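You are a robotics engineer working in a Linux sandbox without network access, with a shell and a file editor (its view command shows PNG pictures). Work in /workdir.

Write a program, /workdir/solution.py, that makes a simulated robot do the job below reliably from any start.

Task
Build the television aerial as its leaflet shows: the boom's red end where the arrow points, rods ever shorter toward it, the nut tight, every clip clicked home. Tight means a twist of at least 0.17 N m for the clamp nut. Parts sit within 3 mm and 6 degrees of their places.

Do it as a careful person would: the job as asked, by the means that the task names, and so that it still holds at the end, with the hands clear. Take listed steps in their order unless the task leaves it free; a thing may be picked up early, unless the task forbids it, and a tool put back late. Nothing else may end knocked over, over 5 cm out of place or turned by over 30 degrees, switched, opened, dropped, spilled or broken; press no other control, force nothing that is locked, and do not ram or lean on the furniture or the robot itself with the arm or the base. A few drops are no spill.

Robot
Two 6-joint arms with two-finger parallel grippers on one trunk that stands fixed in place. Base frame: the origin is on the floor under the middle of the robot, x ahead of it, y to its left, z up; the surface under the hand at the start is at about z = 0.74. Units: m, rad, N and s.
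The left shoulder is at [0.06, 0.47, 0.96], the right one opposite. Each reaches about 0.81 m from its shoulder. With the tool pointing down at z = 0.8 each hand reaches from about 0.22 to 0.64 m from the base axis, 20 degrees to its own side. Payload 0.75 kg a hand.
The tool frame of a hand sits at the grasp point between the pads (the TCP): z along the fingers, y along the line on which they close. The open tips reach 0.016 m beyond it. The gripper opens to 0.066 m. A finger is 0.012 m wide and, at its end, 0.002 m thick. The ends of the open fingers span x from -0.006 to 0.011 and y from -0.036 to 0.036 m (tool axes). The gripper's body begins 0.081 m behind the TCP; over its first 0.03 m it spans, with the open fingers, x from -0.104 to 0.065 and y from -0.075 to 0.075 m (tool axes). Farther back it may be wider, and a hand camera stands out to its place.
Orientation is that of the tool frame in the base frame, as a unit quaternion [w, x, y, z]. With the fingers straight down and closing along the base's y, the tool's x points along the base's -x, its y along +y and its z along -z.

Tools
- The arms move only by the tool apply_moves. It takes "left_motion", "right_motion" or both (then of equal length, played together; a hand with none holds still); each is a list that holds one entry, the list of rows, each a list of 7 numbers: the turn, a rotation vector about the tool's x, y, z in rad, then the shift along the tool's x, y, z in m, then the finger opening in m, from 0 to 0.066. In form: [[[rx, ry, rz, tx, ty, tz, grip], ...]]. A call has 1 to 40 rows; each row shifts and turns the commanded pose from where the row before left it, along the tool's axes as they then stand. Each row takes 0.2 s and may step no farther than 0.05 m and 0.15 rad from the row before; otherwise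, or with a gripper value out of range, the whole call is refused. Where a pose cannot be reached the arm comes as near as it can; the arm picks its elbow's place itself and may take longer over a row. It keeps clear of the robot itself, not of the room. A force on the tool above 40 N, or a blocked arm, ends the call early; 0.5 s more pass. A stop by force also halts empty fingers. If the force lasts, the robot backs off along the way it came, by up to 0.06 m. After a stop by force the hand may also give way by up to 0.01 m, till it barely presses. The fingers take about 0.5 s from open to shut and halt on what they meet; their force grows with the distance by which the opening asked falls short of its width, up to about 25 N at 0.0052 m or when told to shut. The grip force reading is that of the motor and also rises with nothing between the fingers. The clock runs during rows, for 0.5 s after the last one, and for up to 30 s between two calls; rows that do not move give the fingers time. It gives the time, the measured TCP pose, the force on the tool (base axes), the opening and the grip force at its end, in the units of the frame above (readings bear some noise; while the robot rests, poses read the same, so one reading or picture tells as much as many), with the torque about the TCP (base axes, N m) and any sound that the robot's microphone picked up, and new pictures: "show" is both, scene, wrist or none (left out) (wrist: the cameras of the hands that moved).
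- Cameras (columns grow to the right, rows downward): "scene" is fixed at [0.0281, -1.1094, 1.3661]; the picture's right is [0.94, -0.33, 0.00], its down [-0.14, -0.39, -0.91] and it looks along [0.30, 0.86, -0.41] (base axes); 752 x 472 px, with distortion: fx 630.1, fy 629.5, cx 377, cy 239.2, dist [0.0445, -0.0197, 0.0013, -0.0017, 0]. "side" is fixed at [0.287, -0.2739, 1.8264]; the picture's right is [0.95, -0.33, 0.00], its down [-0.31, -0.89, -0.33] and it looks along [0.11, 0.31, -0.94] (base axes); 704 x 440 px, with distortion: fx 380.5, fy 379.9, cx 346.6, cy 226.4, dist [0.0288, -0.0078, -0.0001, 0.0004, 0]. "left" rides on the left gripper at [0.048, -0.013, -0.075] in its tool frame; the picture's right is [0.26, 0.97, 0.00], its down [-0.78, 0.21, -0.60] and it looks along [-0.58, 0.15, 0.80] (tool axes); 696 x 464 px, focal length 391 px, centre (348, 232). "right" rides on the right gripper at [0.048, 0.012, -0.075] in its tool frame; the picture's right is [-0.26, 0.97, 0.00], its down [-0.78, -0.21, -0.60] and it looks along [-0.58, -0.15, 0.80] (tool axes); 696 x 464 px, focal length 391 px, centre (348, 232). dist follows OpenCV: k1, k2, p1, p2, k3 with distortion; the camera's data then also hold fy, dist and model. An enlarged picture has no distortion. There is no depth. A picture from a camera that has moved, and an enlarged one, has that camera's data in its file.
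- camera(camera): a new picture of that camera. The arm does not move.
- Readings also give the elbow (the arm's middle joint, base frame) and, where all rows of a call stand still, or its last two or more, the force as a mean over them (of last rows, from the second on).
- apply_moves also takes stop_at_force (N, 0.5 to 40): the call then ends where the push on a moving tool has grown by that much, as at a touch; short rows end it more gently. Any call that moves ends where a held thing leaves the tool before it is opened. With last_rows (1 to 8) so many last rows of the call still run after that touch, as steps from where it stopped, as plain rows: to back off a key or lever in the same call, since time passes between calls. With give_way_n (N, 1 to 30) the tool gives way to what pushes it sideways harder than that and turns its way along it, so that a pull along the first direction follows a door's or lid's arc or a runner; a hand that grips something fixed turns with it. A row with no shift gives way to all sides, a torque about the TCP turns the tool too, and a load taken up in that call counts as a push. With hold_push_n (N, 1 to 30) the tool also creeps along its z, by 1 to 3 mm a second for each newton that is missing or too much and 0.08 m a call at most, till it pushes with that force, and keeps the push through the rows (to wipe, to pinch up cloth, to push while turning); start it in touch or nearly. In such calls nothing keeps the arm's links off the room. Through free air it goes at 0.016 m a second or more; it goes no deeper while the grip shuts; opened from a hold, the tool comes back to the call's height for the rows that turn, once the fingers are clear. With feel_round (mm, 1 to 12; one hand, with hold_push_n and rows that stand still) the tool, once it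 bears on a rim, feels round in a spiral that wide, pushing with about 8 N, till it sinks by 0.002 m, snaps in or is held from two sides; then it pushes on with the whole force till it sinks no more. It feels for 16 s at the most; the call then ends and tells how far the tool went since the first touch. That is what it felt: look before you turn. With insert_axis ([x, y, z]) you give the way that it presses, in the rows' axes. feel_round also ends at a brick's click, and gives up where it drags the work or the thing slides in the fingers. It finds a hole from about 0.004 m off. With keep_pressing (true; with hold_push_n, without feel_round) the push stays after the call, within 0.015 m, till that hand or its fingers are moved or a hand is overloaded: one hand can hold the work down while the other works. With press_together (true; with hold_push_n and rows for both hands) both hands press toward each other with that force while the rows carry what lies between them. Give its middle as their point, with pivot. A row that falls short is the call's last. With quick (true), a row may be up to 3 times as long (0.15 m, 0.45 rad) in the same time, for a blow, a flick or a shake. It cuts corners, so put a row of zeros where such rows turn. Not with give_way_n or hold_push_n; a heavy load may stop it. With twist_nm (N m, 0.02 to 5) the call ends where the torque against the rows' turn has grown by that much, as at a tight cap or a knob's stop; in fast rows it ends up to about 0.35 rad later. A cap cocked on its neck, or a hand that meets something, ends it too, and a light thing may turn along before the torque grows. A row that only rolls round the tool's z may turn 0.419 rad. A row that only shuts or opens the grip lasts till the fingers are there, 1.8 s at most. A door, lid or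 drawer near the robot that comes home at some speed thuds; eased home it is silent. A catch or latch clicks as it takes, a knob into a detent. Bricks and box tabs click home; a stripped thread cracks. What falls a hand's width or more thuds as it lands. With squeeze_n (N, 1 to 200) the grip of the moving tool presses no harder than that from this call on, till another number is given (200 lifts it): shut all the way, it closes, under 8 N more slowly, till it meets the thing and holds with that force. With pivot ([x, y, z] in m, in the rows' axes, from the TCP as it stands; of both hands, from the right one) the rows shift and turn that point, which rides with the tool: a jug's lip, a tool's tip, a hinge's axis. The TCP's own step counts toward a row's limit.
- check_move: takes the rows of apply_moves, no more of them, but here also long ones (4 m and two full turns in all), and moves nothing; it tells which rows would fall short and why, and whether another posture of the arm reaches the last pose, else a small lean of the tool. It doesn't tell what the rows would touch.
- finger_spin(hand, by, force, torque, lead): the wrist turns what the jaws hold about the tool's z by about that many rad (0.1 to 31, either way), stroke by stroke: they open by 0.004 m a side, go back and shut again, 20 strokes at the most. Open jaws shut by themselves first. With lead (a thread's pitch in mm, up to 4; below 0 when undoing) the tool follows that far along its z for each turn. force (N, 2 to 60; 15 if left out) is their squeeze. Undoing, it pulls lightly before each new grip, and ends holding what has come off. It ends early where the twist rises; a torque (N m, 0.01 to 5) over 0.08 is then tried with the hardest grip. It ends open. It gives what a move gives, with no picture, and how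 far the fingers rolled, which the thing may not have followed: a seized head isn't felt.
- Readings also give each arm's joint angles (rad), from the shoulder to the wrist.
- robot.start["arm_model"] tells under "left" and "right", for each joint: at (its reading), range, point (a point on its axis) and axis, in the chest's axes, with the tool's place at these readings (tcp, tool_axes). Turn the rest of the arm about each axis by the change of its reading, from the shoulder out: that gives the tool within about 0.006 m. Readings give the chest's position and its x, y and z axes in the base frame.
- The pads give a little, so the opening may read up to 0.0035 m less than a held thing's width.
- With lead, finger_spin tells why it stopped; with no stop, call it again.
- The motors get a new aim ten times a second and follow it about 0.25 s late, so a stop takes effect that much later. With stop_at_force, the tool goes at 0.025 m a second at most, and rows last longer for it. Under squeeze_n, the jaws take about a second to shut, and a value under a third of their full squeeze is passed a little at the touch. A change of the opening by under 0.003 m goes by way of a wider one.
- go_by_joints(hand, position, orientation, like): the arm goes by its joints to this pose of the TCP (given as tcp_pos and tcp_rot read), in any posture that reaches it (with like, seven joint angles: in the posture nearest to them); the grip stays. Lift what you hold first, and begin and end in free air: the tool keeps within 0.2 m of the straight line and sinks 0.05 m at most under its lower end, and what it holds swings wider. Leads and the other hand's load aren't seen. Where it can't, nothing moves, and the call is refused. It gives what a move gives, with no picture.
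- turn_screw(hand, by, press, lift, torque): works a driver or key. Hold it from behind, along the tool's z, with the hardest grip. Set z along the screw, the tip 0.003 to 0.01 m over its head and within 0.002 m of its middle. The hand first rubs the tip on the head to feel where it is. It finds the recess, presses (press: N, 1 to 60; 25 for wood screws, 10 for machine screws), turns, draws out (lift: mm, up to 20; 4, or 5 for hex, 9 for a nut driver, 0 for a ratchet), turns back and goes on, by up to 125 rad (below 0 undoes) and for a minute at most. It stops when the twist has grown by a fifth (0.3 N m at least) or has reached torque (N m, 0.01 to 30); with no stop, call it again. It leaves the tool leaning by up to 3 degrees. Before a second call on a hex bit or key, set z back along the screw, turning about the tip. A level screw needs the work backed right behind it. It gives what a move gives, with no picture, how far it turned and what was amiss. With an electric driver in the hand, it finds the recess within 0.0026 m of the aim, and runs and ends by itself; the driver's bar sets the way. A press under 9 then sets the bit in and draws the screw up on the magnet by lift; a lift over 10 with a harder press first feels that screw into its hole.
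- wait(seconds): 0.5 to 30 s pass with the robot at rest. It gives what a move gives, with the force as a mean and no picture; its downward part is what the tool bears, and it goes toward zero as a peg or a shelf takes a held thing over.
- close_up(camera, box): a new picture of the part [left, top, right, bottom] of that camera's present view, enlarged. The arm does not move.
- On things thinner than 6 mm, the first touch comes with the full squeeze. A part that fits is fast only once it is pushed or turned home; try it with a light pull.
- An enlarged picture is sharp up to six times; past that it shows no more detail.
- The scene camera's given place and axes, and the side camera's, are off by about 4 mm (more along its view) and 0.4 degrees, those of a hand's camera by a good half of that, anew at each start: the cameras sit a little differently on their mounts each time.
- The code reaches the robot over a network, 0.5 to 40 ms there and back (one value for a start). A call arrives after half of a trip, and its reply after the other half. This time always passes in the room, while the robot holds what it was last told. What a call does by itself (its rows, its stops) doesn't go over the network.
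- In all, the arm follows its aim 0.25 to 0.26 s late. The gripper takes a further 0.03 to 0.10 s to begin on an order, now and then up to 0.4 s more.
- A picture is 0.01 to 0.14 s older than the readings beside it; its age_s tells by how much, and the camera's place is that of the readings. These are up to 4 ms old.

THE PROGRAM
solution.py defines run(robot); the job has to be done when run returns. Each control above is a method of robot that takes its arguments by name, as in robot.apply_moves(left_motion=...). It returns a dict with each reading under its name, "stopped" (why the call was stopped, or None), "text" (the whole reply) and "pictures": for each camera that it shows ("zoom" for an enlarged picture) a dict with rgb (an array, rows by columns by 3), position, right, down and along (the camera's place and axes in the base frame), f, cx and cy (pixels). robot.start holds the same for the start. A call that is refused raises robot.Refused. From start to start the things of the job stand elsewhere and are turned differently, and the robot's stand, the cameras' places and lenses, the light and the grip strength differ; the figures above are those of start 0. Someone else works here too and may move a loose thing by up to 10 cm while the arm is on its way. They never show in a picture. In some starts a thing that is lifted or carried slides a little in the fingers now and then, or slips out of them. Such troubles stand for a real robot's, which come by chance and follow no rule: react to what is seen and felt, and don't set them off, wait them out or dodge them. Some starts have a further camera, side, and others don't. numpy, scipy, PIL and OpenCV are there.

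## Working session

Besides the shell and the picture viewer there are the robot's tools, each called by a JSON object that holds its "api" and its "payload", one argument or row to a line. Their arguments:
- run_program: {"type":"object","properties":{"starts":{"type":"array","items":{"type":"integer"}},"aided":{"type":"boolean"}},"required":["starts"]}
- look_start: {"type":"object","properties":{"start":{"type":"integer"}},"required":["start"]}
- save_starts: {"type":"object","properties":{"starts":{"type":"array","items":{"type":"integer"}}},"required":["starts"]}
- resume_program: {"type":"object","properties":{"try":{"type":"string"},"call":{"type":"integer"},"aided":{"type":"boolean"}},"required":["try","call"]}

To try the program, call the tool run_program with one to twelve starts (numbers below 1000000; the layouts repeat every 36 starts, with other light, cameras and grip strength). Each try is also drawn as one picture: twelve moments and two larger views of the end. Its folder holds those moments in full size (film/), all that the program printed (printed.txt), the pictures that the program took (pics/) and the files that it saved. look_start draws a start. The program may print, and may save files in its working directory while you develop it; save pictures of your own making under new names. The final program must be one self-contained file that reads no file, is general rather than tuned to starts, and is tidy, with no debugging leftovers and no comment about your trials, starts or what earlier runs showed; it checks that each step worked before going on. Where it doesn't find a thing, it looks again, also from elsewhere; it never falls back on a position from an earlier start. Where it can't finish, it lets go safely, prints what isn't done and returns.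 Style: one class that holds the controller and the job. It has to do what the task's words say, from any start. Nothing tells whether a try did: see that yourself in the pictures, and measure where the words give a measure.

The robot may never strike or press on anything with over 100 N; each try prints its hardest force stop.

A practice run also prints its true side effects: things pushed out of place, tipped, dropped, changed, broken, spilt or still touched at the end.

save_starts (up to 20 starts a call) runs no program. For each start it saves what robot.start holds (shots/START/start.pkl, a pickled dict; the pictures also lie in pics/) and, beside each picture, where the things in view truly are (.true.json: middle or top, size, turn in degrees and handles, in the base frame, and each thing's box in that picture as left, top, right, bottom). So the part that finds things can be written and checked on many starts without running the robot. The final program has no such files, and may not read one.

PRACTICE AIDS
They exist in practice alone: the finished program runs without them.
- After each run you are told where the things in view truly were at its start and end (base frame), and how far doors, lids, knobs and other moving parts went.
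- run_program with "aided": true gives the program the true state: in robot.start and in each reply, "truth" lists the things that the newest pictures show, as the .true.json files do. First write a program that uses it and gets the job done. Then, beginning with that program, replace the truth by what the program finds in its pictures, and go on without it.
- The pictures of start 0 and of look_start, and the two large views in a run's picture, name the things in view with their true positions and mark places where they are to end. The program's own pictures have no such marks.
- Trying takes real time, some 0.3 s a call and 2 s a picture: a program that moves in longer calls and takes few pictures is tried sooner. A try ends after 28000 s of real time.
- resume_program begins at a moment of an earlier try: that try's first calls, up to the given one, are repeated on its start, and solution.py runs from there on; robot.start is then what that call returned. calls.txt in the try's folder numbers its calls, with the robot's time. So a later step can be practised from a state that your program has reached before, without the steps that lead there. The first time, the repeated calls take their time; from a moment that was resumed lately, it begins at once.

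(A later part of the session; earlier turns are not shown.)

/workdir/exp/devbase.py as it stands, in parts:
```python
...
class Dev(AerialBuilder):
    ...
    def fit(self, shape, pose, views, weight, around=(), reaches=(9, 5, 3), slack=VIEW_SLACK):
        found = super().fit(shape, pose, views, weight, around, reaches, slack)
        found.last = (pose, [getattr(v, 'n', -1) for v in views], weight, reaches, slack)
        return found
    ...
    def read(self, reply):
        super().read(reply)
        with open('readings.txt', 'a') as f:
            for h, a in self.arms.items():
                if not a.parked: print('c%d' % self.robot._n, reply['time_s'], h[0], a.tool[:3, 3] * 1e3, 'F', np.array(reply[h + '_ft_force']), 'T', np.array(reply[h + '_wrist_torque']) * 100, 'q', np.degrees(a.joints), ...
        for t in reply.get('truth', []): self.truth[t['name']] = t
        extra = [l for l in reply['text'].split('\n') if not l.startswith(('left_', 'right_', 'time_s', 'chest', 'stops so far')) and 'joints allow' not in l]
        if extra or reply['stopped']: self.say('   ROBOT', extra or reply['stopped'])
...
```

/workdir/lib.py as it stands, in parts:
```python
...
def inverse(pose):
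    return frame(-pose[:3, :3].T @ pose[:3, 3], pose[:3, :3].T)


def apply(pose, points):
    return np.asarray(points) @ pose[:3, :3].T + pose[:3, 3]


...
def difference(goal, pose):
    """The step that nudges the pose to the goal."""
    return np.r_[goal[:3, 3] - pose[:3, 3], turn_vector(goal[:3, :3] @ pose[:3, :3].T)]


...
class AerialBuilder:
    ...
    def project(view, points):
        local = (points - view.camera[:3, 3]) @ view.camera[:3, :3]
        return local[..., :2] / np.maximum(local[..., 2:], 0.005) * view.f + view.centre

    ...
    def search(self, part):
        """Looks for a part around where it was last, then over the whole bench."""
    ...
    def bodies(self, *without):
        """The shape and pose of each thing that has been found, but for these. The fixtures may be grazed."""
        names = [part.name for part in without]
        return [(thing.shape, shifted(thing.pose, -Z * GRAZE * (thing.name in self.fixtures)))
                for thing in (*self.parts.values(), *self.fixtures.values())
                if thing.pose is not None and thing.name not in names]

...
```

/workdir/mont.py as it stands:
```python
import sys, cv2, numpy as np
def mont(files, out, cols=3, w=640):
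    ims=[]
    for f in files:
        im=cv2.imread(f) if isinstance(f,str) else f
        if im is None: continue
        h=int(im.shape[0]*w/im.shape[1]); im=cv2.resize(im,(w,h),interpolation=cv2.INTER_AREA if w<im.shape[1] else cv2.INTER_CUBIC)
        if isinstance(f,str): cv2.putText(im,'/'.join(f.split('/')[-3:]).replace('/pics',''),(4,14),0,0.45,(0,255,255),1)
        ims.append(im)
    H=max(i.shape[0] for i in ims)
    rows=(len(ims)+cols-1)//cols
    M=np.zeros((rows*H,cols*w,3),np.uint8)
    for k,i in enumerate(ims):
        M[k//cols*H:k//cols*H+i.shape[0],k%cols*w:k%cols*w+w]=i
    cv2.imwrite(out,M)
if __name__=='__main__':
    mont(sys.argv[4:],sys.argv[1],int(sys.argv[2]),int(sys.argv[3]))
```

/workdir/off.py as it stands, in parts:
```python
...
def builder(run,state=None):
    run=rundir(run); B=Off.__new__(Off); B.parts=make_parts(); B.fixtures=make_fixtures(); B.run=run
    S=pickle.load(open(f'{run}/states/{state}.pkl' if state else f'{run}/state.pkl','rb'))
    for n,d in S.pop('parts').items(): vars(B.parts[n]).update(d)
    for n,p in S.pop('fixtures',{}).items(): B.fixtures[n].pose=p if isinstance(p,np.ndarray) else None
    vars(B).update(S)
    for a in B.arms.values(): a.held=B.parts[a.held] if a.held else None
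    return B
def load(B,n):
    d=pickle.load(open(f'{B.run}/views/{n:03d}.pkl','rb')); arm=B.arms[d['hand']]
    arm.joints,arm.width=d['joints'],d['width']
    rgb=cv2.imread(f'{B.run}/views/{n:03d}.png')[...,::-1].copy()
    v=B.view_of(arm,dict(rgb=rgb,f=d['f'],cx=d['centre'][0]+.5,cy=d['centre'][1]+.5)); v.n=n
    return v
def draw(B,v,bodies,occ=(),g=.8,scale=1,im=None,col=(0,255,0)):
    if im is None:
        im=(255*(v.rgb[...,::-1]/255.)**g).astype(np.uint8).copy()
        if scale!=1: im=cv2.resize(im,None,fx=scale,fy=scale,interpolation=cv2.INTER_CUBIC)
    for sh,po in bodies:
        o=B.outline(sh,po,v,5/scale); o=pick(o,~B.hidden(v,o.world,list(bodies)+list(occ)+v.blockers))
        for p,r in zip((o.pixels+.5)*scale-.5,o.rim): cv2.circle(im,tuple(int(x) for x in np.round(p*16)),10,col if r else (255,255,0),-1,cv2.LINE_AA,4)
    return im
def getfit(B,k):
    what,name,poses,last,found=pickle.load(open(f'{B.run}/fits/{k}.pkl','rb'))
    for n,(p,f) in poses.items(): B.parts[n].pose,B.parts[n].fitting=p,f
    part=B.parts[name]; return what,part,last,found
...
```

```bash
cd /workdir && sed -n '/seat balun/,/DONE cover/p' runs/035_start13/log.txt | grep -v " f[0-9]* \(track\)" | cut -c1-150; export OMP_NUM_THREADS=1; python3 off.py runs/035_start13 z282 z288 z321 f377
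```

```text
[989.7 c429] seat balun right 3.21 [  0.3 -37.4 -92.7]
[1001.6 c432]    settle [ 0.3 -1.  -1.4 -0.6  2.7  2. ]
[1003.2 c433]    settle [-0.3 -0.7 -0.9 -0.7  4.2 -0.9]
[1004.3 c434] gripped balun 12.8 14 33.2
[1004.3 c434]    off [-0.7  0.4  0.8  0.4 -5.5  0.6]
[1005.8 c435]  f271 hold balun v [166] 0.42 of 338 [-0.   0.   0.7 13.2 15.3  1.5]
[1015.2 c438]  f272 hold balun v [167] 0.34 of 341 [ 0.2  0.  -0.2 -2.8  3.7  2.9]
[1015.2 c438] sight balun [ 2.6  1.3 32.8 -4.  -6.4  9.2]
[1016.6 c440]  f274 hold balun v [168] 0.33 of 347 [ 0.4  0.1 -1.1  6.7  0.5 -1.3]
[1016.6 c440] sight balun [ 2.   1.2 14.8  7.6 -1.1  1.1]
[1017.7 c442]  f276 hold balun v [169] 0.35 of 338 [-0.1  0.   0.4 -6.5  1.   0.4]
[1017.7 c442] sight balun [ 0.9  1.  13.3  0.6  0.9  1.9]
[1020.1 c444]  f278 hold balun v [170] 0.34 of 341 [  -1.9   -0.2    0.5    3.7 -102.3    4.8]
[1020.1 c444] sight balun [ -0.6  -0.4   7.3  -8.  103.2  -6.3]
[1021.7 c446]  f280 hold balun v [171] 0.40 of 341 [ 0.7  0.1 -0.2 -0.3 25.4 -1. ]
[1021.7 c446] sight balun [  0.9  -0.1  11.4   1.4 -18.1   5.2]
[1023.9 c448]  f282 poor hold balun v [172] 0.28 of 273 [0.]
[1023.9 c448]  f283 hold balun v [172] 0.28 of 273 [ -1.   -0.2   1.2   1.4 -18.9   1.3]
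[1023.9 c448] sight balun [-0.8  0.7  1.   1.3 14.1 -2.4]
[1025.8 c450]  f285 hold balun v [173] 0.28 of 269 [-0.1 -0.1  0.3  1.1  3.1  1.1]
[1025.8 c450] sight balun [-0.7  0.6  0.6 -0.3  9.5 -4.8]
[1030.8 c454]  f288 check balun v [174] 0.31 of 203 [-0.3  0.5  0.4  1.  -6.9 -7. ]
[1030.8 c454] SAVED DONE balun real 1001 cpu 28 MB 193
[1030.8 c454] seat cover right 0.19 [   0.7    0.8 -100. ]
[1037.5 c457]    settle [-1.6  0.9 -0.4  0.3  7.1 -3.8]
[1039.2 c458]    settle [-0.   1.  -0.4  2.1 -0.5 -1.2]
[1040.3 c459] gripped cover 38.2 39 32.6
[1040.3 c459]    off [ 0.4  0.   0.3 -0.4 -0.7 -2. ]
[1041.8 c460]  f291 hold cover v [177] 0.64 of 249 [  0.3   0.    0.2 -10.6  -0.3  -2.6]
[1045.8 c462]  f292 hold cover v [178] 0.67 of 248 [ 0.2  0.   0.3 -2.2 42.4  2.6]
[1045.8 c462] sight cover [-1.2  4.4 28.1 41.8 11.1 -3.9]
[1047.0 c464]  f294 hold cover v [179] 0.67 of 248 [ 0.   0.  -0.  -1.7 -0.1  0.2]
[1047.0 c464] sight cover [ 1.9 -1.4 16.1 -7.5 -4.9 -0.8]
[1048.1 c466]  f296 hold cover v [180] 0.68 of 248 [-0.   0.   0.  -0.5 -0.6 -0.6]
[1048.1 c466] sight cover [ 0.9 -1.1 14.3 -6.  -3.1 -0.5]
[1050.5 c468]  f298 hold cover v [181] 0.67 of 248 [ 0.6 -0.  -0.3  0.1 34.7  0.3]
[1050.5 c468] sight cover [ 1.5 -2.1  6.  24.6 -5.2  0.6]
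[1052.0 c470]  f300 hold cover v [182] 0.67 of 248 [ 0.   0.  -0.1  0.3  1.7 -0.8]
[1052.0 c470] sight cover [ 1.1 -1.1 12.6  4.2  0.3  1.4]
[1054.5 c472]  f302 hold cover v [183] 0.63 of 248 [ 0.5 -0.  -0.3  0.2 24.7 -0.9]
[1054.5 c472] sight cover [ 1.7 -1.3  6.2 18.5 -3.9  4.4]
[1056.0 c474]  f304 hold cover v [184] 0.66 of 248 [ 0.1  0.  -0.1  1.2  2.2 -1. ]
[1056.0 c474] sight cover [ 0.1 -0.6 14.2  2.3 -2.6  4.2]
[1058.5 c476]  f306 hold cover v [185] 0.65 of 248 [ 0.1 -0.  -0.1 -0.5  4.3  0.2]
[1058.5 c476] sight cover [ 0.9 -1.3  6.7 -3.2 -2.6 -1.3]
[1059.8 c478]  f308 hold cover v [186] 0.64 of 248 [ 0.1  0.  -0.  -0.1  3.1 -0.2]
[1059.8 c478] sight cover [ 0.5  0.2 11.3  4.9  3.7  0.5]
[1062.2 c480]  f310 hold cover v [187] 0.65 of 248 [ 0.3  0.  -0.2 -1.2 17.8 -0.9]
[1062.2 c480] sight cover [ 0.9 -1.3  6.5 12.2 -3.  -3.8]
[1063.5 c482]  f312 hold cover v [188] 0.67 of 248 [ 0.  -0.   0.   1.1  3.4 -0.7]
[1063.5 c482] sight cover [-0.1 -1.5 14.3  2.9  2.4  3.9]
[1066.0 c484]  f314 hold cover v [189] 0.65 of 248 [ 0.   0.  -0.1 -1.4  1.5  0.2]
[1066.0 c484] sight cover [ 0.5 -0.3  2.9  2.4 -4.   4.6]
[1067.5 c486]  f316 hold cover v [190] 0.64 of 248 [-0.1 -0.   0.1  0.8 -1.9  1.3]
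[1067.5 c486] sight cover [ 0.1  0.3  0.6  3.  -3.6 -4.7]
[1069.0 c487]    ROBOT ['heard: snap']
[1069.0 c488]  f318 hold cover v [191] 0.64 of 248 [-0.   0.   0.   0.4  0.2  0.3]
[1069.0 c488] sight cover [ 0.1 -0.  -0.2  1.5 -0.6 -0.9]
[1074.1 c492]  f321 check cover v [192] 0.86 of 153 [ -0.1  -0.2  -0.5 -10.8   1.5   0.1]
[1074.1 c492] SAVED DONE cover real 1081 cpu 33 MB 193
```

```bash
cd /workdir && export OMP_NUM_THREADS=1 && sed -n '/seat green/,/DONE green/p' runs/035_start13/log.txt | cut -c1-150; python3 off.py runs/035_start13 f191 f192 z191 z192 f198 z197
```

```text
[804.5 c310] seat green director left 2.89 [ 26.2  -0.2 -96.5]
[813.2 c311]  f185 track green director v [112] 0.53 of 139 [-0.3 -0.4 -0.7 -0.1 -0.5 -1.4]
[814.7 c312]  f186 track green director v [112, 113] 0.53 of 195 [-0.4  0.1 -0.6  3.2  1.  -1.1]
[816.7 c313]    settle [ 0.6 -0.4 -1.5  0.4 -0.3  3.6]
[818.3 c314]    settle [-0.3 -1.1 -0.4 -4.3 -1.6  3. ]
[819.4 c315] gripped green director 10.8 12 33
[819.4 c315]    off [ 0.1  1.   0.7 -1.5  0.7 -5.1]
[821.0 c316]  f187 hold green director v [114] 0.59 of 191 [ -1.9   0.5   2.8  -1.1 -34.5   0.6]
[830.7 c319]  f188 hold green director v [115] 0.56 of 195 [-0.3  0.2  0.3 -8.7 -9.8 -0.9]
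[830.7 c319]  f189 track foot v [115] 0.63 of 1044 [-0.1  0.1 -0.7  3.2 -2.2  0.9]
[830.7 c319] sight green director [  0.4   1.1  31.7  -9.8 -14.7  -2.2]
[832.0 c321]  f190 hold green director v [116] 0.58 of 196 [-0.1  0.1  0.2 -5.4 -1.7 -1.9]
[832.0 c321]  f191 track foot v [115, 116] 0.60 of 1020 [-0.5 -0.4 -0.3  2.7 -2.1 -3.1]
[832.0 c321] sight green director [-0.6  1.4 13.3 -7.9 -8.8  0.1]
[834.2 c323]  f192 hold green director v [117] 0.61 of 191 [-0.   0.1  0.1 -3.3 -1.3 -1.9]
[834.2 c323]  f193 track foot v [116, 117] 0.60 of 1010 [ 0.   0.3  0.6 -1.3  3.2  2.3]
[834.2 c323] sight green director [ 0.8 -1.6 -0.4 -1.8 -1.1 -0.4]
[835.5 c325]  f194 hold green director v [118] 0.62 of 188 [ 0.  -0.  -0.  -1.5 -0.1 -1. ]
[835.5 c325]  f195 track foot v [117, 118] 0.61 of 999 [-0.2 -0.   0.   0.5  0.3 -1.7]
[835.5 c325] sight green director [ 0.1 -1.9 -3.  -4.9 -5.1  3.4]
[836.9 c327]  f196 hold green director v [119] 0.58 of 187 [ 0.   0.1 -0.1 -5.2  1.1 -2. ]
[836.9 c327]  f197 track foot v [118, 119] 0.61 of 993 [ 0.6 -0.1  0.2 -1.1 -0.7  2.3]
[836.9 c327] sight green director [ -0.1  -2.   -3.9 -10.3 -13.7   5.2]
[838.2 c328]    ROBOT ['heard: snap']
[838.2 c329]  f198 hold green director v [120] 0.57 of 191 [-0.   0.   0.1 -1.  -0.9 -3. ]
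[838.2 c329]  f199 track foot v [119, 120] 0.62 of 991 [-0.   0.2 -0.2 -0.3  0.1  6.2]
[838.2 c329] sight green director [  0.3  -1.9  -4.5 -15.2 -17.2   3.5]
[843.5 c333]  f200 track foot v [121] 0.65 of 1188 [ 0.6  0.2 -0.2 -0.4 -1.7  3.8]
[843.5 c333]  f201 check green director v [121] 0.70 of 139 [  0.   -0.4  -0.8 -20.5  -1.7   6.1]
[843.5 c333] SAVED DONE green director real 767 cpu 19 MB 184
```

View /workdir/tmp/m.png

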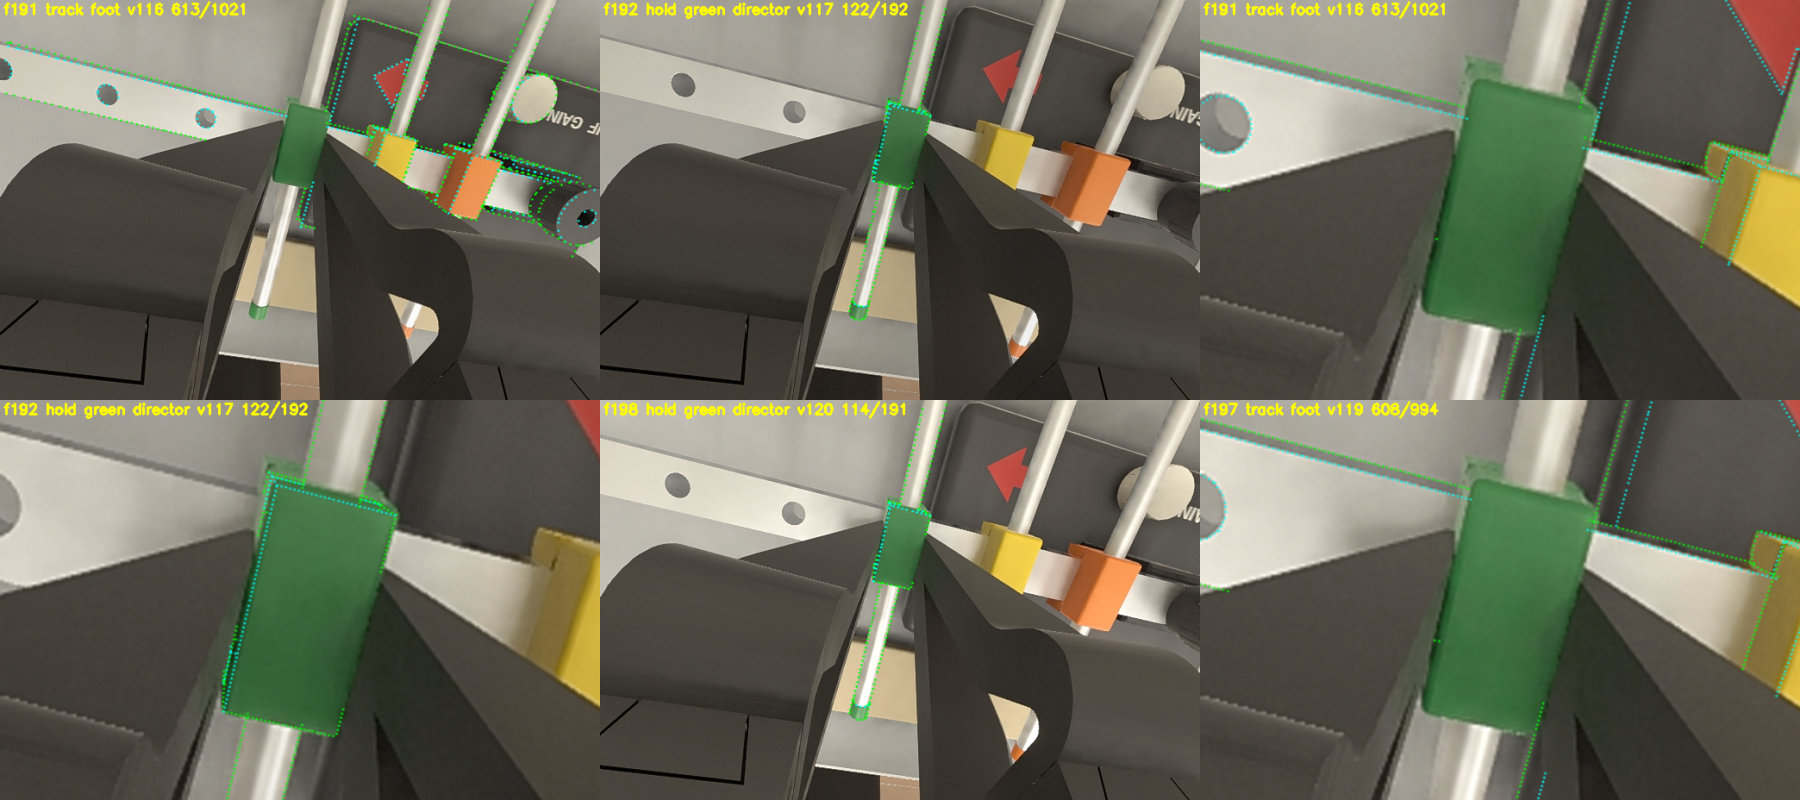

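```bash
cd /workdir && export OMP_NUM_THREADS=1 && cat > thold.py <<'E'
from off import *
import re
def go(run):
    B=builder(run); L=open(B.run+'/log.txt').read().split('\n'); first=False
    for l in L:
        if 'gripped' in l: first=True
        m=re.search(r' f(\d+) hold',l)
        if m and first:
            first=False; what,part,last,found=getfit(B,int(m[1])); v=load(B,last[1][-1]); pose,_,w,re_,sl=last; out=[]
            for R in ((12,7,4,3),(6,4,3),(3,3)):
                f=B.fit(part.shape,pose,[v],w,B.bodies(part),R,sl); d=difference(inverse(v.tool)@f.pose,inverse(v.tool)@pose)*1e3
                out.append('%.3f (%4.1f %4.1f %4.0f)'%(f.score,d[0],d[2],d[4]))
            print(m[1],part.name[:8].ljust(8),*out)
for r in sys.argv[1:]: go(r)
E
python3 thold.py runs/035_start13 runs/034_start0
```

```text
12 red dire 0.504 ( 0.2 -0.8   -6) 0.500 ( 0.2 -0.9   -6) 0.507 ( 0.2 -0.9   -6)
17 red dire 0.510 (-0.4 -0.4   -5) 0.512 (-0.5 -0.3   -5) 0.524 (-0.3 -0.5   -4)
40 brown di 0.458 ( 0.6 -1.2    2) 0.462 ( 0.6 -1.2    3) 0.467 ( 0.5 -1.2    2)
45 brown di 0.519 (-0.0 -1.0   -5) 0.524 (-0.0 -1.0   -5) 0.513 (-0.0 -0.9   -5)
64 orange d 0.604 ( 0.6 -0.2   -1) 0.596 ( 0.6 -0.2   -2) 0.599 ( 0.6 -0.2   -2)
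69 orange d 0.480 ( 0.8 -1.6    7) 0.482 ( 0.8 -1.6    7) 0.475 ( 0.8 -1.6    7)
125 orange d 0.509 (-0.0  0.7  -11) 0.523 ( 0.0  0.7  -11) 0.517 (-0.0  0.7  -12)
170 yellow d 0.620 (-0.4 -0.2   -5) 0.620 (-0.3 -0.3   -3) 0.634 (-0.4 -0.1   -6)
187 green di 0.592 (-1.9  2.8  -34) 0.583 (-1.8  2.7  -35) 0.571 (-1.8  2.7  -38)
204 blue dir 0.576 ( 0.1 -0.1   11) 0.574 ( 0.1  0.1    5) 0.592 ( 0.0  0.2    2)
209 blue dir 0.556 ( 0.1 -0.6   -6) 0.564 ( 0.0 -0.5   -7) 0.554 ( 0.1 -0.5   -6)
226 purple d 0.519 (-0.2 -1.5  -11) 0.514 (-0.2 -1.5  -11) 0.538 (-0.2 -1.6  -10)
239 grey dir 0.583 ( 0.3 -0.5   -4) 0.582 ( 0.4 -0.6   -2) 0.583 ( 0.4 -0.6   -3)
252 dipole   0.539 ( 0.6  0.0   -5) 0.535 ( 0.6  0.1   -4) 0.539 ( 0.7 -0.0   -3)
271 balun    0.423 (-0.0  0.7   15) 0.419 ( 0.0  0.7   23) 0.405 ( 0.2  0.6   40)
291 cover    0.635 ( 0.3  0.2   -0) 0.631 ( 0.3  0.2   -1) 0.636 ( 0.3  0.2   -0)
324 bracket  0.713 (-1.2  0.4   -7) 0.718 (-1.2  0.4   -7) 0.713 (-1.0  0.2   -5)
329 bracket  0.521 ( 0.6 -0.4    5) 0.523 ( 0.6 -0.4    5) 0.523 ( 0.6 -0.4    6)
344 low refl 0.454 (-0.0  0.2   -4) 0.462 (-0.0  0.2   -4) 0.454 (-0.0  0.2   -4)
361 high ref 0.423 (-0.0 -0.3   -1) 0.430 (-0.1 -0.3   -1) 0.426 (-0.0 -0.3   -0)
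24 dipole   0.623 ( 0.0 -0.6    3) 0.617 ( 0.0 -0.6    3) 0.624 (-0.1 -0.5    1)
29 bracket  0.623 (-0.2  0.2   -1) 0.618 (-0.2  0.2   -1) 0.623 (-0.4  0.5   -3)
34 balun    0.419 (-0.3 -0.3    8) 0.418 (-0.3 -0.3   12) 0.423 (-0.4 -0.2    9)
42 knob     0.571 ( 0.9 -1.4   38) 0.573 ( 0.9 -1.4   38) 0.563 ( 0.9 -1.4   38)
57 boom     0.604 (-0.6  0.9   -4) 0.607 (-0.6  0.8   -4) 0.618 (-0.7  1.0   -5)
```

```bash
cd /workdir && export OMP_NUM_THREADS=1 && cat > tmp/t.py <<'E'
from off import *
B=builder('runs/035_start13'); ims=[]
for k in (187,69):
    what,part,last,found=getfit(B,k); v=load(B,last[1][-1]); pose,_,w,re_,sl=last
    for s in (16,):
        f=B.fit(part.shape,pose,[v],w*s,B.bodies(part),(6,4,3),sl); print(s,f.score,difference(inverse(v.tool)@f.pose,inverse(v.tool)@pose)*1e3)
    for p in (pose,found.pose):
        im=draw(B,v,[(part.shape,p)],scale=3); c=B.project(v,apply(pose,[0,0,.015]))*3
        ims.append(cv2.getRectSubPix(im,(400,1100),(float(c[0]),float(c[1]+40))))
cv2.imwrite('tmp/m.png',np.hstack(ims))
E
python3 tmp/t.py
```

```text
16 0.5658825388004594 [ 0.16  0.07  0.37  0.53 -5.92 -1.87]
16 0.43501075348293866 [ 0.25 -0.14 -0.68  0.28  0.1  -1.2 ]
```

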